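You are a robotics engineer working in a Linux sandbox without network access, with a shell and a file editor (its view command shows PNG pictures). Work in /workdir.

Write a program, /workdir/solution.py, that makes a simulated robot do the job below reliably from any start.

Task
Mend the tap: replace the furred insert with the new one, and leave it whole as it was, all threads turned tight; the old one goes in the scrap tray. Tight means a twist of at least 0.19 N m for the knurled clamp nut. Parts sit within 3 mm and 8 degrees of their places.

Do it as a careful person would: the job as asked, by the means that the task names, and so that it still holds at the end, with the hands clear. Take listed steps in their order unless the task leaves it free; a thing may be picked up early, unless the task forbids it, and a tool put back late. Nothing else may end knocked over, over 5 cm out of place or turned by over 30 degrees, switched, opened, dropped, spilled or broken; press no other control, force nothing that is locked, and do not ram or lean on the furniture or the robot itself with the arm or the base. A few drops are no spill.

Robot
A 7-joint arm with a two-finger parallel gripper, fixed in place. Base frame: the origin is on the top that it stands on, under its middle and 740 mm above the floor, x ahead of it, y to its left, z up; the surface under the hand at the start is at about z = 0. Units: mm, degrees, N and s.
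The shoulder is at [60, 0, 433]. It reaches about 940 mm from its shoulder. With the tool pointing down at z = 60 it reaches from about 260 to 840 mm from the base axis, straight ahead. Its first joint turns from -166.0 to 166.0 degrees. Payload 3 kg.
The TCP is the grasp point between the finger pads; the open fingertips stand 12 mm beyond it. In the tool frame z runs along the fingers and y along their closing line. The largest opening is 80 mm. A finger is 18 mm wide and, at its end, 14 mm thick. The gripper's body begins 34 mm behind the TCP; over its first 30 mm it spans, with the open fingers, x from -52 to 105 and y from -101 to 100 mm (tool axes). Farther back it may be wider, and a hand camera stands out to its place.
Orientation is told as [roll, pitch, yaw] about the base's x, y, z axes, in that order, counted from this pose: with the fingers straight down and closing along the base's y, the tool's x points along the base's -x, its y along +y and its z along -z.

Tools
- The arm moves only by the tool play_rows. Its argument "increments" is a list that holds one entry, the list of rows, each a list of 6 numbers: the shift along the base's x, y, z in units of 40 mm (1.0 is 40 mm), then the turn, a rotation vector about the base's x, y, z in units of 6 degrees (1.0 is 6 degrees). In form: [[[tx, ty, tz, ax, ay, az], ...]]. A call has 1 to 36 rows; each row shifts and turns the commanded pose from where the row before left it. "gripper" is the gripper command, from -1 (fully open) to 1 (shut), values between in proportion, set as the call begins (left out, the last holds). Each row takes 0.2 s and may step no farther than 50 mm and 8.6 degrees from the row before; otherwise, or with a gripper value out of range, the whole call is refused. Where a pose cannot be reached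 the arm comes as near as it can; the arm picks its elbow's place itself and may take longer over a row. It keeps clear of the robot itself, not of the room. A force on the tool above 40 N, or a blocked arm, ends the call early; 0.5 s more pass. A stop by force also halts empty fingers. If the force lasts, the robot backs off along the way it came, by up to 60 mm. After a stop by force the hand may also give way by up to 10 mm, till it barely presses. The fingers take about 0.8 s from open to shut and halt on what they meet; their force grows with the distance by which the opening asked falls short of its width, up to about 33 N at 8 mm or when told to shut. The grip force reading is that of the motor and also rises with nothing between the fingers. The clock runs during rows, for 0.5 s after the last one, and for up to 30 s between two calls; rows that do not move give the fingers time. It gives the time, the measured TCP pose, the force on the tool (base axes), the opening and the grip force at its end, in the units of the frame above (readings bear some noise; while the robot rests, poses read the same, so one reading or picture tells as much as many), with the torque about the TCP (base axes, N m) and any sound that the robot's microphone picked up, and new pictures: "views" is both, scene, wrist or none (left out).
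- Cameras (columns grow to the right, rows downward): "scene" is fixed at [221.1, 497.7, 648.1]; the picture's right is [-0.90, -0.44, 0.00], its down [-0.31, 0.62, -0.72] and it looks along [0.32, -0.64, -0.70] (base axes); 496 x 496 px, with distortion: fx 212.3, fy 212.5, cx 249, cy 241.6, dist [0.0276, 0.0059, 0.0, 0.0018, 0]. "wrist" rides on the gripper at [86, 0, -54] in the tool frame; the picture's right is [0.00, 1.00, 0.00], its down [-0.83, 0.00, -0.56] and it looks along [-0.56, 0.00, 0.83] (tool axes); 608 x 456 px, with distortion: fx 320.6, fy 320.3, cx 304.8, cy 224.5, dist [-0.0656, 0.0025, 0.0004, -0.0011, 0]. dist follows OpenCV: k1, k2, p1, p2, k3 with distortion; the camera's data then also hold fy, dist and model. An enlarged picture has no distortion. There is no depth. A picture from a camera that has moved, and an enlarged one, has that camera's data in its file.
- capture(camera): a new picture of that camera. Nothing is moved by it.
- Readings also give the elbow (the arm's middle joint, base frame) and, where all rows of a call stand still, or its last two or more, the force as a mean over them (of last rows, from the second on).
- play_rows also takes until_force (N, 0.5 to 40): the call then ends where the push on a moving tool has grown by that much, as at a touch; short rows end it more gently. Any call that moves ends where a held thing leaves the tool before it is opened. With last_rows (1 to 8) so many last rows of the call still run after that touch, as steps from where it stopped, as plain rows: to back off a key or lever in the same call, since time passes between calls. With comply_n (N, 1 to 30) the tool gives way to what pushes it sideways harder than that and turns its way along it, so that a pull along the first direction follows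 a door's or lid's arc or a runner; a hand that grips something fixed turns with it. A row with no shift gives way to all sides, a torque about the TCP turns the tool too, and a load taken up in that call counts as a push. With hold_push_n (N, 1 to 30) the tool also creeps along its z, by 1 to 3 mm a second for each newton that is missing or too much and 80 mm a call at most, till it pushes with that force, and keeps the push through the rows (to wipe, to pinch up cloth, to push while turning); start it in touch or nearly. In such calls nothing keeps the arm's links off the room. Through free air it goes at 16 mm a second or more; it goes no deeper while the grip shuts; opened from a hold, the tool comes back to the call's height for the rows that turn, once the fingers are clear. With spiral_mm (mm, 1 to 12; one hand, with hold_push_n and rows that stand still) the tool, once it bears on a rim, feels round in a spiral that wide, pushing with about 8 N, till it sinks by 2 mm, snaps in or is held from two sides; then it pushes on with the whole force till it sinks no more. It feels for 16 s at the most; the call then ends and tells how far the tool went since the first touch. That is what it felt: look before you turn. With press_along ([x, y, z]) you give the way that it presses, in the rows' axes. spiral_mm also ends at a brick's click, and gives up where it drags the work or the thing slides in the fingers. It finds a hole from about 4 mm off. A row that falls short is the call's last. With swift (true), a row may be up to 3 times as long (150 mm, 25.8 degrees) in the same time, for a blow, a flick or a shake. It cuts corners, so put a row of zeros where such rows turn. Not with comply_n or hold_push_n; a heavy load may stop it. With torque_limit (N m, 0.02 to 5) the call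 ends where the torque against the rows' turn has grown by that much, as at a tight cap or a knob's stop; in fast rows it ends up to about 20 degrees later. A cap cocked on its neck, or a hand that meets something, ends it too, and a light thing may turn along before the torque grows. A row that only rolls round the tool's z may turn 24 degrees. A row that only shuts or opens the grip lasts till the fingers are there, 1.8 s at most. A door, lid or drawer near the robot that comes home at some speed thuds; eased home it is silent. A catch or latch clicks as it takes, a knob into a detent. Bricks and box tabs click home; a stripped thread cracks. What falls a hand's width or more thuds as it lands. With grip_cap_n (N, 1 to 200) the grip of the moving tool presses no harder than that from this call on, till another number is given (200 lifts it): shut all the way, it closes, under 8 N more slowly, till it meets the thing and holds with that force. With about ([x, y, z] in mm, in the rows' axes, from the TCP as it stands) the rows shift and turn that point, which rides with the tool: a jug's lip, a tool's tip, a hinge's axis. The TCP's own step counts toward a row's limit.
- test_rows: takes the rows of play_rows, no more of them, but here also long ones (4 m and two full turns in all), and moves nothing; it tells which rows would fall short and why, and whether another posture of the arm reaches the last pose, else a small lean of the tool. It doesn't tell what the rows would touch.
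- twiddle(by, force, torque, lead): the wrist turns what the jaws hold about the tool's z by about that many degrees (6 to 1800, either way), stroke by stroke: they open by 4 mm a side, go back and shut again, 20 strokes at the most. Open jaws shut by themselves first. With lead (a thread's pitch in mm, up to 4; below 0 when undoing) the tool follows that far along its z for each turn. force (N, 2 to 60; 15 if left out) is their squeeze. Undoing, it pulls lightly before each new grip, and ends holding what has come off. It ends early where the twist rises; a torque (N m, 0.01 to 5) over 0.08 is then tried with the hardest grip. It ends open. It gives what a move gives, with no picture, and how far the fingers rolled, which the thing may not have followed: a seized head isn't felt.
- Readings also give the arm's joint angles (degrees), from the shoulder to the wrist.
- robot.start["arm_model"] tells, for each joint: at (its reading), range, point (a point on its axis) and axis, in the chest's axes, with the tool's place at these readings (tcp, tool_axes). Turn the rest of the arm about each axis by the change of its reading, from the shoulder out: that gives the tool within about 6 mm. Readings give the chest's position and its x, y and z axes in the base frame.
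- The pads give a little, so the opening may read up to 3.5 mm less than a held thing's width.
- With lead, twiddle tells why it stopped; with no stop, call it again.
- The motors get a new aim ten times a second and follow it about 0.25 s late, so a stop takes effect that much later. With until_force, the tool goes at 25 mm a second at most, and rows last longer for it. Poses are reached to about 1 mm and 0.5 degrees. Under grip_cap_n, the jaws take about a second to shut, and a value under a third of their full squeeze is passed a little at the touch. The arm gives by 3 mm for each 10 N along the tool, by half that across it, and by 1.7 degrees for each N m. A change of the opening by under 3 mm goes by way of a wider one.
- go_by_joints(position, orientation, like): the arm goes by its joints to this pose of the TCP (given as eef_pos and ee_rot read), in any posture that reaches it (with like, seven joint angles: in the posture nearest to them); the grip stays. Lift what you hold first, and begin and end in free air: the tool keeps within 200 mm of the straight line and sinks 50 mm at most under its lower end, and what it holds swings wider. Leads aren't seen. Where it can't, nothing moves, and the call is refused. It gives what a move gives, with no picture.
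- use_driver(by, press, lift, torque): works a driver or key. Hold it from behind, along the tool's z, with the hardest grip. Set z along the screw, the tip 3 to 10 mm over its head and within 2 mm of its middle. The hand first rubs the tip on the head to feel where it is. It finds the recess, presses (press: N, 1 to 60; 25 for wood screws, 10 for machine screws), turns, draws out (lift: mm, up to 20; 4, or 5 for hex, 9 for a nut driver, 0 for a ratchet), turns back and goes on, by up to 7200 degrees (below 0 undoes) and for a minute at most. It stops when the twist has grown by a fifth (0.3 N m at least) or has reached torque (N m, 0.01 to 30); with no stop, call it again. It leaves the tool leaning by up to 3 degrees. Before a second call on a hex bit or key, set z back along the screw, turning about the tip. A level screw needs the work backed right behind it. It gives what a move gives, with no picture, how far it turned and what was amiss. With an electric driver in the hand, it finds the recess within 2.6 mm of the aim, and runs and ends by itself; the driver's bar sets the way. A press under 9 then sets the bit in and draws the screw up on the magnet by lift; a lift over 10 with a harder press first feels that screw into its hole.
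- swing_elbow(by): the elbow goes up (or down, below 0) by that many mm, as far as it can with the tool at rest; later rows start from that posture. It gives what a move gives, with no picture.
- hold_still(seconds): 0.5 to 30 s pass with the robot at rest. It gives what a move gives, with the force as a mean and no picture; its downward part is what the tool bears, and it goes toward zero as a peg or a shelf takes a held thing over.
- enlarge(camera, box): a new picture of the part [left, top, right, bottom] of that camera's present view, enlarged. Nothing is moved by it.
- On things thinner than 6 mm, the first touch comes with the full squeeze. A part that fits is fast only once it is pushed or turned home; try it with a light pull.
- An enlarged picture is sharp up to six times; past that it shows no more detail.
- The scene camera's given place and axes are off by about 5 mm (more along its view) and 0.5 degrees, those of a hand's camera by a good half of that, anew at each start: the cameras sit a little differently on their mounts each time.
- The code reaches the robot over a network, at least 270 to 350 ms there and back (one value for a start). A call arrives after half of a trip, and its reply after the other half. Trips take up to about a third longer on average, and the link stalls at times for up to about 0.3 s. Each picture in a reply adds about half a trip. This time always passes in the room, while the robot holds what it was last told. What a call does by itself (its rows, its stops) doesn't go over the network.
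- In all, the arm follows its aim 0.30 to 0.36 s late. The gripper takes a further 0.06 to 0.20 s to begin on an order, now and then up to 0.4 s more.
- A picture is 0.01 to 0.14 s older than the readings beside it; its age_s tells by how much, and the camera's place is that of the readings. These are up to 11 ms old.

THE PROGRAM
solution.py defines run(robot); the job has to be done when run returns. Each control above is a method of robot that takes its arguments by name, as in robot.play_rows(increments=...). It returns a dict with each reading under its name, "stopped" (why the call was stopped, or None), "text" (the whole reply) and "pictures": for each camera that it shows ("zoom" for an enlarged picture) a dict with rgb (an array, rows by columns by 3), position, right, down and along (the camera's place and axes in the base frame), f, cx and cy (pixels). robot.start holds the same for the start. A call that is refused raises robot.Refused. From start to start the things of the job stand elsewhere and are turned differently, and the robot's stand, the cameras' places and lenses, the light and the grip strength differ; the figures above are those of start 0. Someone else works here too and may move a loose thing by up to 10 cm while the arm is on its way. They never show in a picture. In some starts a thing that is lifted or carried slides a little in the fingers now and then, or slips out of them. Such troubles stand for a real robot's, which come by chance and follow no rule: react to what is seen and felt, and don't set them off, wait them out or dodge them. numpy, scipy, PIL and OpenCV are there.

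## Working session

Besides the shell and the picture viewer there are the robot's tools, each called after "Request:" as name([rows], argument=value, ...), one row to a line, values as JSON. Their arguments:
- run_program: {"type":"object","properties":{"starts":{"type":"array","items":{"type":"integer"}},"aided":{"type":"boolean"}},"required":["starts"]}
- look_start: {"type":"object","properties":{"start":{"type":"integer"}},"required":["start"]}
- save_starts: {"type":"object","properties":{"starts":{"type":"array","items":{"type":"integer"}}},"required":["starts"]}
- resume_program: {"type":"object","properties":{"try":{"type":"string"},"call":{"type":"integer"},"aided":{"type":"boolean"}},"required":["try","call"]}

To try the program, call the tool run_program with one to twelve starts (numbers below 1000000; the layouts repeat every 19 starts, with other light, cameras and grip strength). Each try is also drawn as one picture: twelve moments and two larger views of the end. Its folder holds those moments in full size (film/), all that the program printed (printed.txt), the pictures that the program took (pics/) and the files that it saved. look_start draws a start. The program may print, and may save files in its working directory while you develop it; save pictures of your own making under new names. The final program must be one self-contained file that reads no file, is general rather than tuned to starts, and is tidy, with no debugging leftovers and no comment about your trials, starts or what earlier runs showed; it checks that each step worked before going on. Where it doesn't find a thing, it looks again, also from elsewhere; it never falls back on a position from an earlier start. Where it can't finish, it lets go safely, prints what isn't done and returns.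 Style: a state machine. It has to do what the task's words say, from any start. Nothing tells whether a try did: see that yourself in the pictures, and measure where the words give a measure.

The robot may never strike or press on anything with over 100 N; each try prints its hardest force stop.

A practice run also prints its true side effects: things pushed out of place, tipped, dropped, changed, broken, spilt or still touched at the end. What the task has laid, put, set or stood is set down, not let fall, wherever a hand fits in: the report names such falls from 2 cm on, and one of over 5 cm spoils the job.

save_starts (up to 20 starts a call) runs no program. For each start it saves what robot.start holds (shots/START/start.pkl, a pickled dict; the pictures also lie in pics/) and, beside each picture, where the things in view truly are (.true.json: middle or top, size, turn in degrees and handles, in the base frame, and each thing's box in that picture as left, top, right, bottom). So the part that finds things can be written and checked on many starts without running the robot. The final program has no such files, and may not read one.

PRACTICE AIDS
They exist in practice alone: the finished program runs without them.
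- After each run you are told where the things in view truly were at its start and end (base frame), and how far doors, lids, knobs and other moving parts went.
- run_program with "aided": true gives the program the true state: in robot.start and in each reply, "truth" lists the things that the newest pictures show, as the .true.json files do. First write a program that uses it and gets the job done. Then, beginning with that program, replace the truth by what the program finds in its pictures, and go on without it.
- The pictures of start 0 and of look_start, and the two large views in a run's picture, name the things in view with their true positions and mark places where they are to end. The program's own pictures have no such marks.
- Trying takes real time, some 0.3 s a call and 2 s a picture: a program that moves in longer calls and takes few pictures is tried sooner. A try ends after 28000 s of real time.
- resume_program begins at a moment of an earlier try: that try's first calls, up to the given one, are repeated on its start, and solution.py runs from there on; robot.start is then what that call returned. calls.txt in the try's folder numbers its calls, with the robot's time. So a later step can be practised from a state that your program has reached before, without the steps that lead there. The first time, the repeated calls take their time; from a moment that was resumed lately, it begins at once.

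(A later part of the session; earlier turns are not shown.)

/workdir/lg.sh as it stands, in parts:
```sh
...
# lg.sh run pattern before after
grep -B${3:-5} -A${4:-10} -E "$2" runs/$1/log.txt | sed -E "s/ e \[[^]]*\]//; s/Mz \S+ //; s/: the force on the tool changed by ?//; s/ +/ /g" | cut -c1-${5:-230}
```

```bash
cd /workdir; sed -n 100,300p runs/055_start8/log.txt | grep -v pic | sed -E "s/ e \[[^]]*\]//; s/ j [-0-9 ]*//; s/: the force on the tool changed by ?//; s/ +/ /g" | cut -c1-200
```

```text
78 n7 t 151.1 p [278.6, 620.5, 215.3] r [-0.1, 0.0, 70.7] F [0.3, -0.1, -0.3] Mz -0.02 w 78.6 f 0.0
80 n7 t 154.0 p [277.8, 620.6, 214.8] r [0.1, 0.0, 160.8] F [0.3, 0.5, -0.1] Mz 0.02 w 78.6 f 0.0
82 n7 t 156.8 p [278.8, 620.7, 215.0] r [0.2, -0.1, -109.2] F [-0.2, 0.0, 0.0] Mz 0.0 w 78.6 f 0.0
84 n10 {'gripper': -0.64} t 160.2 p [277.8, 621.2, 179.6] r [0.1, -0.1, -109.6] F [-0.6, -0.9, 0.3] Mz 0.0 w 65.9 f 0.0
85 n7 {'until_f': 10} t 162.5 p [277.6, 621.1, 153.0] r [0.1, -0.1, -109.6] F [0.8, -0.2, 0.4] Mz -0.03 w 65.9 f 0.1
 tap (278.2 620.1 0.0 y-90.1 t0.0) tray (307.6 310.3 0.0 y89.7 t0.0) new (244.8 434.1 0.0 y134.4 t0.0) cam [ 1.16 3.49 -1.84 0.11 0.19 -0.11] TRUE [148.0, 581.0, 33.0] y-159.0 t0 cpu 0.3
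== unscrew clamp nut tries 0
86 n14 t 166.2 p [278.0, 620.0, 152.4] r [0.1, 0.3, 0.3] F [-0.8, -0.1, -0.1] Mz 0.0 w 65.9 f 0.0
87 n3 t 167.7 p [278.2, 620.1, 151.2] r [0.1, 0.3, 0.7] F [-0.7, -0.3, 0.3] Mz 0.02 w 65.9 f 0.1
88 n1 {'grip_ca': 200, 'gripper': 1.0} t 169.9 p [278.1, 620.0, 151.2] r [0.1, 0.3, 0.7] F [-0.3, 0.2, -0.5] Mz 0.02 w 47.9 f 31.2
89 n13 t 173.3 p [277.5, 619.7, 152.6] r [0.1, 0.0, -119.2] F [1.0, 0.0, 0.4] Mz 0.01 w 47.9 f 30.6
90 n1 {'gripper': -0.57} t 174.6 p [277.5, 619.7, 152.5] r [0.1, 0.0, -119.2] F [0.3, 0.5, 0.4] Mz -0.01 w 62.7 f 0.0
91 n13 t 178.1 p [277.3, 619.8, 153.0] r [0.2, 0.0, 0.5] F [-0.2, 0.5, 0.4] Mz 0.01 w 62.7 f 0.2
92 n3 t 179.6 p [277.6, 619.8, 152.0] r [0.2, 0.0, 0.7] F [-0.3, -0.5, -0.7] Mz -0.02 w 62.7 f 0.1
93 n1 {'grip_ca': 200, 'gripper': 1.0} t 181.9 p [277.5, 620.0, 152.1] r [0.2, 0.0, 0.7] F [-0.1, -0.4, -0.1] Mz 0.02 w 47.4 f 30.7
94 n13 t 185.4 p [277.8, 620.5, 153.0] r [0.1, -0.2, -119.1] F [0.5, -2.3, 2.8] Mz -0.02 w 47.4 f 30.6
95 n1 {'gripper': -0.56} t 186.7 p [277.9, 620.4, 151.9] r [0.1, -0.3, -119.6] F [0.8, -0.6, -0.3] Mz 0.0 w 62.7 f 0.2
96 n13 t 190.2 p [278.0, 619.9, 151.7] r [-0.1, 0.1, 0.2] F [0.1, -1.1, -0.1] Mz -0.02 w 62.7 f 0.1
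97 n3 t 191.7 p [278.7, 620.4, 149.9] r [-0.1, 0.1, 0.6] F [0.2, -0.2, -0.2] Mz 0.03 w 62.7 f 0.0
98 n1 {'grip_ca': 200, 'gripper': 1.0} t 193.7 p [278.7, 620.1, 150.0] r [-0.1, 0.1, 0.6] F [-0.8, -0.5, 0.1] Mz -0.01 w 47.5 f 30.6
99 n13 t 197.2 p [277.2, 619.4, 151.1] r [-0.1, -0.2, -119.0] F [-3.2, -4.2, -0.6] Mz -0.01 w 47.5 f 30.6
100 n1 {'gripper': -0.56} t 198.9 p [277.2, 619.4, 151.1] r [-0.1, -0.2, -118.8] F [0.3, -0.1, 0.3] Mz -0.02 w 62.3 f 0.1
101 n13 t 202.4 p [277.9, 619.8, 152.1] r [0.2, -0.1, 0.1] F [-0.4, -0.5, 0.5] Mz -0.04 w 62.3 f 0.1
102 n3 t 203.9 p [277.6, 620.9, 151.0] r [0.0, -0.2, 0.7] F [0.5, -0.5, 0.5] Mz -0.01 w 62.3 f 0.0
103 n1 {'grip_ca': 200, 'gripper': 1.0} t 206.2 p [277.5, 620.0, 150.9] r [-0.1, -0.2, 0.6] F [0.2, 0.1, 0.5] Mz -0.01 w 47.8 f 31.2
104 n13 t 209.7 p [277.9, 620.2, 152.2] r [-0.1, 0.0, -119.2] F [-2.9, -3.2, 0.3] Mz -0.04 w 47.8 f 30.5
105 n1 {'gripper': -0.57} t 211.7 p [277.9, 620.2, 152.1] r [-0.1, 0.0, -118.8] F [0.7, 1.2, 0.0] Mz 0.02 w 62.7 f 0.1
106 n13 t 215.2 p [277.3, 620.3, 152.1] r [-0.1, 0.0, 0.4] F [0.5, 0.2, -0.6] Mz 0.01 w 62.7 f 0.1
107 n3 t 216.7 p [277.6, 620.3, 152.2] r [-0.1, 0.0, 0.8] F [0.2, -0.3, 0.9] Mz 0.01 w 62.7 f 0.1
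108 n1 {'grip_ca': 200, 'gripper': 1.0} t 219.6 p [278.3, 620.2, 151.1] r [-0.2, 0.0, 0.7] F [0.5, 0.6, 0.6] Mz 0.04 w 47.7 f 30.4
109 n13 t 223.1 p [278.0, 619.7, 152.7] r [-0.1, 0.1, -119.3] F [-1.2, -0.1, -1.8] Mz 0.03 w 47.7 f 30.9
110 n7 {'until_f': 10} t 226.3 p [277.6, 619.8, 165.4] r [0.0, 0.1, -119.5] F [-0.3, -0.4, -2.3] Mz 0.04 w 47.7 f 30.9
== lift clamp nut tries 0
111 n3 {'until_f': 15} t 227.8 p [278.8, 619.8, 178.4] r [0.0, 0.1, -119.5] F [0.4, 0.5, -2.0] Mz 0.01 w 47.7 f 30.5
112 n3 {'gripper': -0.34} t 229.7 p [277.1, 620.8, 187.9] r [0.0, 0.2, -119.5] F [0.1, 0.8, 0.7] Mz -0.02 w 53.4 f 0.0
113 n1 {'gripper': 1.0} t 231.4 p [277.2, 620.7, 187.7] r [0.0, 0.1, -119.5] F [-0.4, -0.6, 0.6] Mz -0.01 w 12.2 f 31.5
!! Slipped practice
== after_slip clamp nut tries 1
114 n3 t 232.9 p [277.2, 620.7, 187.7] r [0.0, 0.1, -119.5] F [0.6, -0.1, 0.7] Mz 0.0 w 12.2 f 30.5
115 n36 {'until_f': 4} t 234.2 p [277.4, 620.9, 187.7] r [0.0, 0.2, -119.5] F [0.4, -0.7, 0.9] Mz -0.03 w 12.2 f 31.0STOP stopped in row 3
116 n1 {'gripper': -0.84} t 235.9 p [277.3, 620.9, 187.6] r [-0.1, 0.2, -119.5] F [-0.4, 0.1, 0.1] Mz -0.03 w 73.2 f 0.1
117 n11 {'until_f': 15} t 239.0 p [277.9, 620.2, 237.5] r [0.0, 0.2, -119.5] F [-0.2, -0.4, -0.1] Mz 0.01 w 73.2 f 0.0
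== search clamp nut tries 1
118 n5 {'gripper': -1.0} t 240.9 p [278.2, 620.2, 290.1] r [-0.1, 0.2, -119.5] F [0.4, 0.4, -0.6] Mz 0.05 w 80.0 f 0.1
119 n3 t 242.5 p [278.7, 619.9, 289.7] r [0.0, 0.1, -109.3] F [-0.5, -0.9, 0.3] Mz 0.02 w 80.0 f 0.1
121 n7 t 245.2 p [278.5, 620.8, 289.4] r [-0.1, -0.2, 160.5] F [0.1, -0.4, 0.2] Mz -0.02 w 80.0 f 0.0
123 n7 t 248.0 p [278.1, 620.3, 289.9] r [0.1, -0.2, 70.4] F [-0.1, -0.3, -0.4] Mz 0.0 w 80.0 f 0.0
125 n7 t 250.8 p [278.5, 620.0, 289.8] r [0.3, -0.1, -19.6] F [-0.7, -0.9, -0.2] Mz 0.04 w 80.0 f 0.1
 identify clamp nut guess (278.2 620.1 94.0 y-90.1 t0.0) -> (278.3 620.3 93.7 y-90.1 t0.0) [0.85, 0.85, 0.85, 0.84, 0.84, 0.39] TRUE [278.0, 620.0, 122.0] y28.0 t0
== grasp clamp nut tries 1
 grasp pose (278.3 620.3 150.5 y104.9 t0.0) twist 34 room -8
128 n23 {'until_f': 8, 'gripper': -0.84} t 264.1 p [277.6, 620.6, 190.8] r [0.0, 0.0, 104.9] F [0.1, 0.8, -0.8] Mz 0.03 w 74.0 f 0.1
129 n5 t 266.0 p [278.4, 621.0, 177.3] r [0.0, 0.0, 104.9] F [-1.0, 1.0, 0.0] Mz -0.01 w 74.0 f 0.1
130 n8 {'until_f': 10} t 268.5 p [277.5, 620.0, 149.4] r [0.0, 0.0, 104.9] F [0.1, -0.4, -0.1] Mz -0.02 w 74.0 f 0.1
131 n1 {'grip_ca': 200, 'gripper': 1.0} t 270.6 p [277.8, 619.9, 149.3] r [0.0, -0.1, 104.9] F [0.8, -0.8, 0.1] Mz 0.02 w 47.0 f 31.0
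== lift clamp nut tries 1
132 n21 {'until_f': 15} t 272.0 p [277.9, 619.6, 149.3] r [0.0, 0.0, 104.9] F [0.6, 1.8, -0.3] Mz -0.03 w 46.8 f 30.5STOP stopped in row 3
!! Setback the clamp nut is caught
== back_off clamp nut tries 2
133 n1 {'gripper': -0.77} t 273.3 p [277.9, 619.6, 149.3] r [0.0, 0.0, 104.9] F [1.0, 0.7, -0.7] Mz -0.02 w 70.7 f 0.0
134 n11 {'until_f': 15} t 276.4 p [277.8, 620.3, 198.4] r [0.0, 0.0, 104.9] F [-0.5, 0.4, 0.0] Mz 0.04 w 70.7 f 0.2
== look clamp nut tries 2
== find_axis clamp nut tries 2
135 n4 {'gripper': -1.0} t 278.2 p [277.3, 620.1, 215.0] r [0.0, 0.0, 104.9] F [0.4, -0.1, 0.0] Mz 0.02 w 80.0 f 0.1
136 n8 t 280.7 p [277.1, 620.6, 215.0] r [0.0, -0.1, -19.9] F [0.3, 0.1, -0.1] Mz 0.04 w 80.0 f 0.1
138 n7 t 283.5 p [278.4, 619.7, 214.6] r [0.2, -0.1, 70.8] F [0.5, 0.5, 0.3] Mz 0.02 w 80.0 f 0.0
140 n7 t 286.3 p [278.4, 620.2, 214.4] r [-0.1, -0.2, 160.9] F [-0.6, 0.4, -0.1] Mz -0.05 w 80.0 f 0.1
142 n7 t 289.1 p [278.6, 619.7, 214.8] r [0.1, 0.2, -109.0] F [-0.3, 0.3, 0.2] Mz 0.02 w 80.0 f 0.0
144 n10 {'gripper': -0.64} t 292.6 p [277.7, 620.0, 178.6] r [0.1, 0.1, -109.4] F [0.8, -0.3, -0.3] Mz 0.0 w 65.7 f 0.0
145 n7 {'until_f': 10} t 295.0 p [277.5, 620.2, 151.4] r [0.1, 0.1, -109.4] F [0.6, -0.2, -0.1] Mz 0.0 w 65.7 f 0.0
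 tap (278.2 620.1 0.0 y-90.1 t0.0) tray (307.6 310.3 0.0 y89.7 t0.0) new (244.8 434.1 0.0 y134.4 t0.0) cam [ 1.11 0.71 1.91 0.03 0.2 -0.1 ] TRUE [148.0, 581.0, 33.0] y-159.0 t0 cpu 0.2
== unscrew clamp nut tries 2
146 n14 t 298.7 p [277.9, 619.8, 151.2] r [0.0, 0.2, 0.3] F [0.6, -0.4, -1.1] Mz 0.02 w 65.7 f 0.0
147 n3 t 300.2 p [278.1, 619.7, 150.2] r [0.0, 0.2, 0.7] F [-0.1, 0.3, -0.2] Mz -0.03 w 65.7 f 0.1
148 n1 {'grip_ca': 200, 'gripper': 1.0} t 302.4 p [278.0, 620.1, 150.3] r [0.0, 0.2, 0.7] F [0.2, 0.3, -0.1] Mz -0.03 w 47.4 f 31.2
149 n13 t 304.3 p [277.8, 620.2, 150.5] r [-0.3, -0.2, 57.1] F [-0.3, 0.2, -0.1] Mz -0.1 w 47.8 f 30.8STOP stopped in row 6: the force on the tool passed its ['stops so far: 1, the hardest at 40 N']
!! Setback stopped in row 6: the force on the tool passed its limit at 40 N (the readings are from after the stop); the commanded pose is now the measured one
== back_off clamp nut tries 3
150 n1 {'gripper': -0.79} t 305.8 p [277.8, 620.2, 150.5] r [-0.3, -0.2, 57.1] F [-0.2, -0.2, 0.6] Mz -0.02 w 71.8 f 0.1['stops so far: 1, the hardest at 40 N']
151 n11 {'until_f': 15} t 308.9 p [278.1, 621.1, 200.2] r [-0.3, -0.2, 57.1] F [-0.1, 0.3, -0.6] Mz 0.0 w 71.8 f 0.1['stops so far: 1, the hardest at 40 N']
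== look clamp nut tries 3
== find_axis clamp nut tries 3
152 n4 {'gripper': -1.0} t 310.6 p [278.3, 619.7, 214.7] r [0.4, 0.0, 57.1] F [0.1, 0.1, 0.2] Mz 0.01 w 79.8 f 0.0['stops so far: 1, the hardest at 40 N']
153 n6 t 312.8 p [278.7, 619.9, 214.6] r [0.2, 0.1, -19.7] F [1.0, -0.6, 0.0] Mz 0.0 w 79.8 f 0.1['stops so far: 1, the hardest at 40 N']
155 n7 t 315.5 p [278.1, 619.5, 214.5] r [0.0, 0.1, 70.8] F [-0.5, 0.2, -0.2] Mz -0.01 w 79.8 f 0.0['stops so far: 1, the hardest at 40 N']
157 n7 t 318.3 p [277.9, 619.3, 214.4] r [0.0, -0.1, 161.0] F [0.1, 0.3, 0.4] Mz -0.04 w 79.8 f 0.1['stops so far: 1, the hardest at 40 N']
159 n7 t 321.2 p [278.1, 620.1, 214.2] r [0.1, 0.0, -109.3] F [-0.4, -0.5, -0.4] Mz 0.04 w 79.8 f 0.1['stops so far: 1, the hardest at 40 N']
161 n10 {'gripper': -0.64} t 324.6 p [277.5, 620.3, 180.0] r [0.2, 0.1, -109.4] F [-0.6, 0.8, 0.1] Mz 0.0 w 65.6 f 0.1['stops so far: 1, the hardest at 40 N']
162 n7 {'until_f': 10} t 326.9 p [278.3, 620.1, 151.8] r [0.2, 0.1, -109.4] F [-0.2, 0.7, 0.6] Mz 0.02 w 65.6 f 0.0['stops so far: 1, the hardest at 40 N']
 tap (278.2 620.0 0.0 y-90.1 t0.0) tray (307.6 310.3 0.0 y89.7 t0.0) new (244.8 434.1 0.0 y134.4 t0.0) cam [ 1.14 0.47 2.09 -0.01 0.2 -0.11] TRUE [148.0, 581.0, 33.0] y-159.0 t0 cpu 0.2
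== unscrew clamp nut tries 3
163 n14 t 330.6 p [279.2, 619.7, 151.2] r [-0.1, 0.2, 0.5] F [0.5, -0.5, 0.6] Mz -0.01 w 65.6 f 0.0['stops so far: 1, the hardest at 40 N']
164 n3 t 332.1 p [278.7, 619.8, 150.2] r [-0.1, 0.1, 0.9] F [-0.4, -0.7, -0.9] Mz -0.01 w 65.6 f 0.1['stops so far: 1, the hardest at 40 N']
165 n1 {'grip_ca': 200, 'gripper': 1.0} t 334.0 p [278.7, 620.1, 150.3] r [-0.1, 0.1, 0.4] F [0.3, 0.1, -0.1] Mz 0.01 w 47.5 f 31.5['stops so far: 1, the hardest at 40 N']
166 n13 t 337.0 p [278.0, 619.9, 151.6] r [0.3, 0.1, 163.6] F [0.1, -0.8, 0.7] Mz -0.07 w 47.7 f 30.7STOP stopped in row 11: the force on the tool passed it ['stops so far: 2, the hardest at 40 N']
!! Setback stopped in row 11: the force on the tool passed its limit at 40 N (the readings are from after the stop); the commanded pose is now the measured one
== back_off clamp nut tries 4
167 n1 {'gripper': -0.79} t 338.5 p [278.0, 619.9, 151.6] r [0.3, 0.1, 163.6] F [-0.4, 0.3, 1.2] Mz 0.0 w 71.6 f 0.0['stops so far: 2, the hardest at 40 N']
168 n11 {'until_f': 15} t 341.7 p [278.7, 619.0, 201.5] r [0.3, 0.0, 163.6] F [-0.4, 0.2, -0.6] Mz -0.01 w 71.6 f 0.1['stops so far: 2, the hardest at 40 N']
== look clamp nut tries 4
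== find_axis clamp nut tries 4
169 n4 {'gripper': -1.0} t 343.5 p [278.0, 619.7, 214.6] r [0.3, 0.1, 163.6] F [0.1, 0.3, 0.6] Mz 0.02 w 79.5 f 0.1['stops so far: 2, the hardest at 40 N']
170 n6 t 345.6 p [279.5, 620.3, 214.5] r [-0.2, 0.0, -109.1] F [0.1, 0.0, 0.1] Mz 0.0 w 79.5 f 0.1['stops so far: 2, the hardest at 40 N']
172 n7 t 348.3 p [278.4, 620.0, 214.7] r [-0.2, -0.3, 160.3] F [0.0, 0.2, 0.6] Mz 0.03 w 79.5 f 0.1['stops so far: 2, the hardest at 40 N']
174 n7 t 351.2 p [277.9, 620.8, 215.1] r [0.0, 0.1, 70.3] F [0.3, 0.5, 0.1] Mz 0.01 w 79.5 f 0.1['stops so far: 2, the hardest at 40 N']
176 n7 t 354.0 p [278.0, 620.2, 215.1] r [-0.1, 0.1, -19.5] F [-0.8, 0.3, 0.6] Mz -0.01 w 79.5 f 0.0['stops so far: 2, the hardest at 40 N']
178 n10 {'gripper': -0.64} t 357.7 p [278.2, 620.1, 179.9] r [-0.1, 0.1, -19.2] F [1.2, 0.4, 0.0] Mz -0.01 w 65.8 f 0.2['stops so far: 2, the hardest at 40 N']
179 n7 {'until_f': 10} t 360.0 p [278.5, 621.2, 151.9] r [-0.2, 0.1, -19.2] F [-0.2, -0.9, -0.3] Mz -0.03 w 65.8 f 0.2['stops so far: 2, the hardest at 40 N']
 tap (278.1 620.2 0.0 y-90.1 t0.0) tray (307.6 310.3 0.0 y89.7 t0.0) new (244.8 434.1 0.0 y134.4 t0.0) cam [ 0.95 0.6 1.99 0. 0.23 -0.1 ] TRUE [148.0, 581.0, 33.0] y-159.0 t0 cpu 0.2
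== unscrew clamp nut tries 4
180 n3 t 361.5 p [278.1, 620.6, 152.1] r [-0.1, 0.1, 0.8] F [-0.2, -0.5, -0.7] Mz 0.01 w 65.8 f 0.1['stops so far: 2, the hardest at 40 N']
181 n3 t 363.0 p [278.1, 620.5, 150.9] r [-0.1, 0.1, 0.6] F [0.3, 0.6, 0.6] Mz -0.01 w 65.8 f 0.0['stops so far: 2, the hardest at 40 N']
182 n1 {'grip_ca': 200, 'gripper': 1.0} t 364.9 p [278.1, 620.1, 150.8] r [-0.1, 0.1, 0.6] F [0.7, -0.5, -0.8] Mz 0.0 w 47.8 f 30.7['stops so far: 2, the hardest at 40 N']
183 n13 t 368.4 p [278.0, 620.6, 152.2] r [0.0, 0.1, -120.1] F [0.0, -0.2, -0.6] Mz -0.4 w 47.8 f 30.7['stops so far: 2, the hardest at 40 N']
184 n7 {'until_f': 10} t 370.1 p [277.9, 620.5, 152.2] r [-0.2, 0.1, -119.6] F [0.1, 0.1, 0.8] Mz -0.04 w 47.3 f 30.7STOP stopped in row 4['stops so far: 2, the hardest at 40 N']
185 n1 {'gripper': -0.56} t 371.4 p [278.7, 620.9, 152.1] r [-0.2, 0.1, -119.7] F [0.4, 0.3, 0.1] Mz -0.01 w 62.2 f 0.0['stops so far: 2, the hardest at 40 N']
186 n13 t 374.9 p [277.7, 620.0, 152.6] r [-0.2, 0.0, 0.1] F [-0.4, 0.6, 0.5] Mz 0.02 w 62.2 f 0.1['stops so far: 2, the hardest at 40 N']
187 n3 t 376.4 p [278.1, 620.0, 151.7] r [-0.2, 0.0, 0.5] F [-0.4, 0.0, -0.3] Mz 0.01 w 62.2 f 0.1['stops so far: 2, the hardest at 40 N']
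188 n1 {'grip_ca': 200, 'gripper': 1.0} t 378.6 p [278.1, 620.2, 151.7] r [-0.2, 0.0, 0.5] F [0.2, -1.1, 0.4] Mz 0.01 w 47.3 f 31.1['stops so far: 2, the hardest at 40 N']
189 n13 t 381.9 p [279.2, 620.8, 153.2] r [0.6, 0.4, -162.7] F [-0.1, 1.0, 0.1] Mz 0.03 w 46.6 f 28.5STOP stopped in row 13: the force on the tool passed it ['stops so far: 3, the hardest at 40 N']
!! Setback stopped in row 13: the force on the tool passed its limit at 40 N (the readings are from after the stop); the commanded pose is now the measured one
== back_off clamp nut tries 5
190 n1 {'gripper': -0.76} t 383.4 p [279.2, 620.7, 153.1] r [0.6, 0.7, -162.7] F [0.3, -0.2, -0.2] Mz 0.04 w 70.7 f 0.0['stops so far: 3, the hardest at 40 N']
191 n11 {'until_f': 15} t 386.7 p [279.1, 620.9, 203.2] r [0.6, 0.7, -162.7] F [0.4, -0.8, -0.5] Mz -0.02 w 70.7 f 0.1['stops so far: 3, the hardest at 40 N']
== look clamp nut tries 5
== find_axis clamp nut tries 5
192 n4 {'gripper': -1.0} t 388.4 p [277.9, 619.8, 214.7] r [0.1, 0.6, -162.7] F [0.1, -0.5, 0.4] Mz 0.01 w 79.8 f 0.0['stops so far: 3, the hardest at 40 N']
193 n5 t 390.3 p [277.5, 620.5, 214.7] r [0.1, 0.5, -109.2] F [-0.3, 0.0, 0.0] Mz 0.0 w 79.8 f 0.1['stops so far: 3, the hardest at 40 N']
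195 n7 t 393.1 p [277.7, 620.1, 214.5] r [0.0, 0.2, 160.3] F [0.2, -0.7, -0.7] Mz -0.02 w 79.8 f 0.0['stops so far: 3, the hardest at 40 N']
197 n7 t 396.1 p [277.7, 620.3, 215.1] r [0.0, 0.4, 70.4] F [-0.6, 0.5, 0.1] Mz 0.02 w 79.8 f 0.0['stops so far: 3, the hardest at 40 N']
199 n7 t 398.9 p [277.7, 620.0, 214.9] r [-0.1, 0.3, -19.8] F [-0.3, 0.7, -1.0] Mz 0.0 w 79.8 f 0.1['stops so far: 3, the hardest at 40 N']
201 n10 {'gripper': -0.64} t 402.3 p [277.9, 620.1, 179.0] r [-0.1, 0.3, -19.4] F [-0.5, -0.6, 0.0] Mz -0.01 w 66.0 f 0.0['stops so far: 3, the hardest at 40 N']
202 n7 {'until_f': 10} t 404.7 p [277.6, 620.4, 152.3] r [-0.1, 0.3, -19.4] F [-1.1, 0.1, -0.3] Mz 0.02 w 66.0 f 0.1['stops so far: 3, the hardest at 40 N']
 tap (278.2 620.1 0.0 y-90.1 t0.0) tray (307.6 310.3 0.0 y89.7 t0.0) new (244.8 434.1 0.0 y134.4 t0.0) cam [ 1.07 0.58 2.06 0.01 0.22 -0.11] TRUE [148.0, 581.0, 33.0] y-159.0 t0 cpu 0.2
== unscrew clamp nut tries 5
203 n3 t 406.4 p [277.8, 620.3, 152.3] r [-0.2, 0.2, 0.9] F [0.1, -0.9, 0.3] Mz 0.0 w 66.0 f 0.1['stops so far: 3, the hardest at 40 N']
204 n3 t 407.9 p [278.1, 620.0, 151.4] r [-0.2, 0.3, 0.6] F [-0.3, -0.1, 0.0] Mz 0.01 w 66.0 f 0.1['stops so far: 3, the hardest at 40 N']
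205 n1 {'grip_ca': 200, 'gripper': 1.0} t 410.0 p [278.0, 620.0, 151.4] r [-0.1, 0.3, 0.6] F [-0.4, 0.1, 0.8] Mz 0.01 w 47.7 f 31.0['stops so far: 3, the hardest at 40 N']
206 n13 t 413.3 p [277.9, 620.4, 153.0] r [0.3, 0.1, -174.3] F [-0.2, 0.4, 1.0] Mz -0.08 w 47.7 f 30.9STOP stopped in row 12: the force on the tool passed it ['stops so far: 4, the hardest at 40 N']
!! Setback stopped in row 12: the force on the tool passed its limit at 40 N (the readings are from after the stop); the commanded pose is now the measured one
== back_off clamp nut tries 6
207 n1 {'gripper': -0.79} t 414.6 p [277.9, 620.4, 153.0] r [0.3, 0.1, -174.3] F [-0.1, 0.1, -0.3] Mz -0.01 w 71.6 f 0.1['stops so far: 4, the hardest at 40 N']
208 n11 {'until_f': 15} t 417.7 p [278.2, 619.4, 202.6] r [0.3, 0.1, -174.3] F [0.1, -0.5, 0.1] Mz 0.02 w 71.6 f 0.1['stops so far: 4, the hardest at 40 N']
209 n20 t 422.6 p [277.5, 620.6, 390.0] r [0.2, -0.1, 115.4] F [0.0, -0.2, 0.2] Mz 0.02 w 71.6 f 0.0['stops so far: 4, the hardest at 40 N']
210 go_by_joints [41.5, 24.7, 34.3, 95.7, -14.9, 64.4, -35.6] -> [70.9, 21.0, -0.4, 96.2, 0.3, 62.8, -45.2] t 424.7 
== look clamp nut tries 6
== find_axis clamp nut tries 6
211 n8 {'gripper': -1.0} t 427.5 p [277.4, 620.4, 215.8] r [0.0, -0.1, 115.6] F [0.3, -0.3, -1.1] Mz -0.03 w 79.9 f 0.1['stops so far: 4, the hardest at 40 N']
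212 n9 t 430.4 p [278.6, 620.6, 214.6] r [-0.1, 0.0, -109.2] F [-0.4, 0.0, -0.8] Mz 0.0 w 79.9 f 0.1['stops so far: 4, the hardest at 40 N']
214 n7 t 433.1 p [278.2, 619.6, 214.9] r [-0.1, -0.2, 160.4] F [0.1, -0.1, -0.9] Mz 0.01 w 79.9 f 0.0['stops so far: 4, the hardest at 40 N']
216 n7 t 435.9 p [277.8, 619.5, 214.7] r [0.1, 0.0, 70.4] F [-0.4, 0.0, -0.4] Mz 0.02 w 79.9 f 0.0['stops so far: 4, the hardest at 40 N']
218 n7 t 438.7 p [278.0, 619.7, 214.9] r [-0.1, -0.1, -19.5] F [0.6, 0.6, 0.0] Mz -0.01 w 79.9 f 0.1['stops so far: 4, the hardest at 40 N']
220 n10 {'gripper': -0.64} t 442.1 p [278.5, 619.7, 179.6] r [-0.1, -0.1, -19.2] F [0.6, -0.7, 0.2] Mz 0.06 w 65.5 f 0.1['stops so far: 4, the hardest at 40 N']
221 n7 {'until_f': 10} t 444.4 p [278.4, 620.1, 152.5] r [-0.1, -0.1, -19.2] F [0.4, 0.0, 1.0] Mz 0.03 w 65.5 f 0.1['stops so far: 4, the hardest at 40 N']
 tap (278.2 620.2 0.0 y-90.1 t0.0) tray (307.6 310.3 0.0 y89.7 t0.0) new (244.8 434.1 0.0 y134.4 t0.0) cam [ 1.1 0.57 2.01 0.01 0.24 -0.11] TRUE [148.0, 581.0, 33.0] y-159.0 t0 cpu 0.2
== unscrew clamp nut tries 6
222 n3 t 445.9 p [278.6, 620.1, 152.4] r [-0.1, -0.1, 0.7] F [-0.4, -0.1, 0.4] Mz 0.0 w 65.5 f 0.1['stops so far: 4, the hardest at 40 N']
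223 n3 t 447.4 p [278.6, 620.2, 151.0] r [-0.1, -0.1, 0.5] F [0.4, 0.0, -0.7] Mz 0.01 w 65.5 f 0.0['stops so far: 4, the hardest at 40 N']
224 n1 {'grip_ca': 200, 'gripper': 1.0} t 449.4 p [278.6, 620.2, 151.0] r [-0.1, -0.1, 0.5] F [-0.9, 0.2, 0.8] Mz -0.02 w 47.4 f 31.1['stops so far: 4, the hardest at 40 N']
225 n13 t 452.6 p [277.0, 620.1, 152.8] r [0.5, 0.0, -178.5] F [-1.8, 0.5, 0.2] Mz -0.06 w 47.5 f 30.6STOP stopped in row 12: the force on the tool passed it ['stops so far: 5, the hardest at 40 N']
!! Setback stopped in row 12: the force on the tool passed its limit at 40 N (the readings are from after the stop); the commanded pose is now the measured one
== back_off clamp nut tries 7
226 n1 {'gripper': -0.79} t 453.9 p [277.0, 620.1, 152.7] r [0.5, 0.0, -178.5] F [0.0, -0.5, 0.2] Mz 0.02 w 71.6 f 0.0['stops so far: 5, the hardest at 40 N']
227 n11 {'until_f': 15} t 457.0 p [277.1, 619.8, 201.3] r [0.5, 0.0, -178.5] F [0.2, 0.3, 0.6] Mz -0.01 w 71.6 f 0.1['stops so far: 5, the hardest at 40 N']
== look clamp nut tries 7
== find_axis clamp nut tries 7
228 n4 {'gripper': -1.0} t 458.8 p [278.6, 619.3, 214.1] r [0.0, -0.3, -178.5] F [0.4, -0.2, -0.3] Mz 0.01 w 79.7 f 0.0['stops so far: 5, the hardest at 40 N']
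229 n6 t 460.9 p [278.2, 620.2, 214.5] r [0.2, 0.0, -109.4] F [-0.4, 0.7, 0.2] Mz -0.04 w 79.7 f 0.0['stops so far: 5, the hardest at 40 N']
231 n7 t 463.9 p [278.5, 620.0, 214.0] r [-0.3, -0.1, 160.3] F [0.3, 0.6, -0.1] Mz 0.02 w 79.7 f 0.1['stops so far: 5, the hardest at 40 N']
233 n7 t 466.7 p [278.1, 620.2, 214.3] r [-0.1, -0.4, 70.2] F [1.0, -0.3, 0.5] Mz 0.02 w 79.7 f 0.0['stops so far: 5, the hardest at 40 N']
```

```bash
cd /workdir; sed -n 300,370p runs/055_start8/log.txt | grep -v pic | sed -E "s/ e \[[^]]*\]//; s/ j [-0-9 ]*//; s/: the force on the tool changed by ?//; s/\['stops.*//; s/ +/ /g" | cut -c1-170; grep -l "clamp nut is caught" runs/*/log.txt
```

```text
235 n7 t 469.4 p [278.8, 620.7, 215.2] r [0.0, 0.1, -19.7] F [-0.1, -0.1, 0.3] Mz 0.0 w 79.7 f 0.0
237 n10 {'gripper': -0.64} t 472.8 p [278.7, 620.0, 179.4] r [0.0, 0.1, -19.3] F [-0.3, -0.2, -0.8] Mz -0.01 w 65.6 f 0.0
238 n7 {'until_f': 10} t 475.2 p [278.3, 619.3, 151.5] r [-0.1, 0.1, -19.3] F [-0.3, 0.2, 0.9] Mz 0.02 w 65.6 f 0.0
 tap (278.2 620.1 0.0 y-90.1 t0.0) tray (307.6 310.3 0.0 y89.7 t0.0) new (244.8 434.1 0.0 y134.4 t0.0) cam [ 1.09 0.51 1.96 0. 0.22 -0.13] TRUE [148.0, 581.0, 33.0] y-159
== unscrew clamp nut tries 7
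239 n3 t 476.6 p [279.0, 619.9, 151.6] r [-0.1, 0.1, 0.7] F [0.1, 0.7, -0.2] Mz 0.04 w 65.6 f 0.0
240 n3 t 478.2 p [278.8, 620.1, 150.3] r [-0.1, 0.1, 0.5] F [-0.3, 0.4, -0.2] Mz 0.0 w 65.6 f 0.0
241 n1 {'grip_ca': 200, 'gripper': 1.0} t 480.3 p [278.7, 620.1, 150.4] r [-0.1, 0.1, 0.5] F [0.7, -0.3, 0.1] Mz 0.03 w 47.4 f 30.8
242 n13 t 483.8 p [278.0, 620.4, 152.1] r [0.3, 0.0, -120.1] F [-0.6, 0.9, -0.4] Mz -0.42 w 47.6 f 31.1
243 n7 {'until_f': 10} t 485.5 p [278.2, 620.3, 152.1] r [0.2, -0.1, -119.6] F [-0.2, -1.0, -0.4] Mz 0.0 w 47.3 f 30.9STOP stopped in row 4
244 n1 {'gripper': -0.56} t 486.8 p [278.2, 620.4, 152.1] r [0.2, -0.1, -119.6] F [-0.2, 1.1, -0.3] Mz 0.01 w 62.8 f 0.1
245 n13 t 490.4 p [278.9, 620.6, 152.8] r [0.0, -0.1, 0.0] F [0.3, 0.1, -0.5] Mz 0.02 w 62.8 f 0.2
246 n3 t 491.9 p [278.1, 620.2, 151.4] r [0.0, -0.1, 0.5] F [-0.8, -0.6, 0.5] Mz -0.03 w 62.8 f 0.0
247 n1 {'grip_ca': 200, 'gripper': 1.0} t 493.8 p [277.8, 620.7, 151.5] r [0.0, -0.1, 0.5] F [0.3, -0.4, 0.5] Mz 0.0 w 47.7 f 30.9
248 n13 t 497.3 p [278.4, 620.5, 152.4] r [-0.1, 0.0, -119.1] F [0.3, -0.1, -2.1] Mz 0.0 w 47.7 f 31.4
249 n7 {'until_f': 10} t 499.6 p [277.4, 619.2, 164.2] r [-0.1, 0.0, -119.3] F [0.0, 0.3, -3.2] Mz 0.02 w 47.7 f 30.9
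== lift clamp nut tries 7
250 n19 {'until_f': 15} t 504.3 p [278.2, 620.3, 249.5] r [-0.1, 0.0, -119.2] F [0.5, 0.1, -1.4] Mz 0.01 w 47.7 f 31.2
== park clamp nut tries 7
252 n36 t 512.8 p [433.6, 474.5, 194.6] r [0.1, -0.3, 22.2] F [0.5, -0.8, -1.9] Mz 0.01 w 47.7 f 30.8
253 n3 t 514.3 p [432.7, 474.7, 126.2] r [0.1, -0.3, 21.7] F [-0.2, 0.2, -1.3] Mz -0.02 w 47.7 f 31.1
254 n24 {'until_f': 4} t 519.3 p [431.8, 475.1, 57.6] r [0.0, -0.3, 21.7] F [0.2, 0.0, -2.0] Mz 0.0 w 47.7 f 30.5STOP stopped in row 21: the force on the tool changed b 
255 n1 {'gripper': -0.79} t 520.8 p [432.0, 475.2, 57.8] r [0.1, -0.3, 21.7] F [0.1, 0.4, 0.0] Mz 0.03 w 71.7 f 0.1
== check clamp nut tries 7
256 n3 t 522.3 p [430.8, 474.5, 121.3] r [0.1, -0.3, 21.7] F [0.3, -0.2, -1.1] Mz -0.01 w 71.7 f 0.2
 locate clamp nut guess (432.4 475.3 0.0 y-68.9 t0.0) -> (428.4 473.1 0.0 y-68.9 t0.0) [0.64, 0.14, 0.31] TRUE [432.0, 475.0, 28.0] y52.0 t0
== look cartridge tries 0
 grasp pose (278.7 620.5 156.5 y104.9 t0.0) twist 34 room 30
259 n17 {'gripper': -1.0} t 527.5 p [276.0, 620.6, 221.3] r [-0.2, 0.0, 105.1] F [0.1, 0.1, -0.3] Mz 0.01 w 79.6 f 0.2
 locate cartridge guess (278.7 620.5 110.0 y-90.1 t0.0) -> (278.3 618.8 110.0 y-90.1 t0.0) [0.67, 0.72] TRUE [278.0, 620.0, 146.0] y-91.0 t0
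== grasp cartridge tries 0
 grasp pose (278.3 618.8 156.5 y104.9 t0.0) twist 34 room 30
262 n4 {'gripper': -0.24} t 530.5 p [276.0, 619.1, 198.7] r [-0.2, 0.0, 105.0] F [-0.5, -0.3, -0.1] Mz -0.01 w 49.6 f 0.1
263 n5 t 532.4 p [276.6, 618.3, 183.3] r [-0.2, -0.1, 105.0] F [0.5, -0.5, -0.5] Mz 0.01 w 49.6 f 0.1
264 n3 t 533.9 p [277.0, 619.7, 183.3] r [0.3, 0.1, 105.0] F [-0.1, -0.2, 0.4] Mz -0.02 w 49.6 f 0.1
265 n3 t 535.4 p [278.4, 618.5, 184.3] r [-0.2, -0.1, 105.0] F [-1.5, -0.2, 0.7] Mz -0.02 w 49.6 f 0.0
266 n8 {'until_f': 10} t 537.9 p [278.8, 618.1, 156.8] r [-0.2, 0.0, 105.0] F [0.1, 0.5, 0.1] Mz -0.02 w 49.6 f 0.0
267 n1 {'grip_ca': 200, 'gripper': 1.0} t 540.0 p [278.8, 618.2, 157.1] r [-0.2, -0.1, 105.0] F [-0.6, 0.6, 0.4] Mz -0.01 w 23.6 f 31.1
== lift cartridge tries 0
268 n6 {'until_f': 15} t 542.2 p [278.7, 617.7, 181.5] r [-0.2, -0.1, 105.0] F [0.8, 0.6, 0.2] Mz 0.01 w 23.6 f 31.1
== park cartridge tries 0
270 n13 t 546.1 p [87.2, 488.5, 115.6] r [0.0, -0.2, 56.6] F [0.3, -0.2, -0.1] Mz -0.02 w 23.6 f 31.2
271 n24 {'until_f': 4} t 551.1 p [89.0, 489.9, 47.1] r [0.0, -0.2, 56.7] F [-0.6, 0.1, 0.6] Mz 0.05 w 23.6 f 30.5STOP stopped in row 21: the force on the tool changed b 
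272 n1 {'gripper': -0.19} t 552.6 p [89.0, 489.9, 47.0] r [0.0, -0.2, 56.7] F [0.7, 0.3, 0.0] Mz -0.03 w 47.7 f 0.0
== check cartridge tries 0
273 n3 t 554.1 p [88.2, 489.9, 111.4] r [0.0, -0.3, 56.6] F [-0.7, -0.4, -0.6] Mz 0.0 w 47.7 f 0.0
 locate cartridge guess (89.5 490.6 0.0 y-138.4 t0.0) -> None [0.55, 0.7] TRUE [90.0, 492.0, 36.0] y-139.0 t0
!! Setback the cartridge is not seen where it was put
== back_off cartridge tries 1
275 n11 {'until_f': 15} t 557.8 p [89.2, 489.0, 161.4] r [0.0, -0.2, 56.6] F [0.7, 0.1, 0.9] Mz -0.01 w 47.7 f 0.0
== look cartridge tries 1
 grasp pose (89.5 490.6 46.5 y71.6 t0.0) twist -15 room 33
277 n6 {'gripper': -1.0} t 560.2 p [89.0, 490.5, 109.9] r [-0.1, -0.2, 71.4] F [0.4, 0.5, -0.3] Mz 0.02 w 79.5 f 0.0
 locate cartridge guess (89.5 490.6 0.0 y-138.4 t0.0) -> None [0.55, 0.68] TRUE [90.0, 492.0, 36.0] y-139.0 t0
== search cartridge tries 1
279 n11 t 563.9 p [88.6, 490.1, 349.2] r [-0.1, -0.2, 71.4] F [-0.2, 0.1, 0.6] Mz 0.0 w 79.5 f 0.0
280 n6 t 566.0 p [88.6, 490.2, 349.1] r [-0.1, -0.4, -3.6] F [0.5, 0.3, -0.3] Mz 0.0 w 79.5 f 0.0
282 n7 t 568.8 p [88.6, 489.9, 349.7] r [0.0, -0.2, 86.6] F [0.2, 0.5, 0.4] Mz -0.01 w 79.5 f 0.0
284 n7 t 571.5 p [88.6, 490.4, 349.5] r [0.1, -0.2, 176.6] F [0.0, 0.3, -0.4] Mz -0.02 w 79.5 f 0.0
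286 n7 t 574.4 p [89.5, 490.8, 349.1] r [0.0, -0.1, -93.2] F [1.0, -0.1, -1.0] Mz -0.03 w 79.5 f 0.2
288 n5 {'gripper': -1.0} t 577.6 p [90.1, 489.8, 230.6] r [0.0, -0.1, -93.4] F [-0.6, 1.2, -0.5] Mz 0.01 w 79.5 f 0.1
runs/024_start46/log.txt
runs/055_start10/log.txt
runs/055_start3/log.txt
runs/055_start8/log.txt
```

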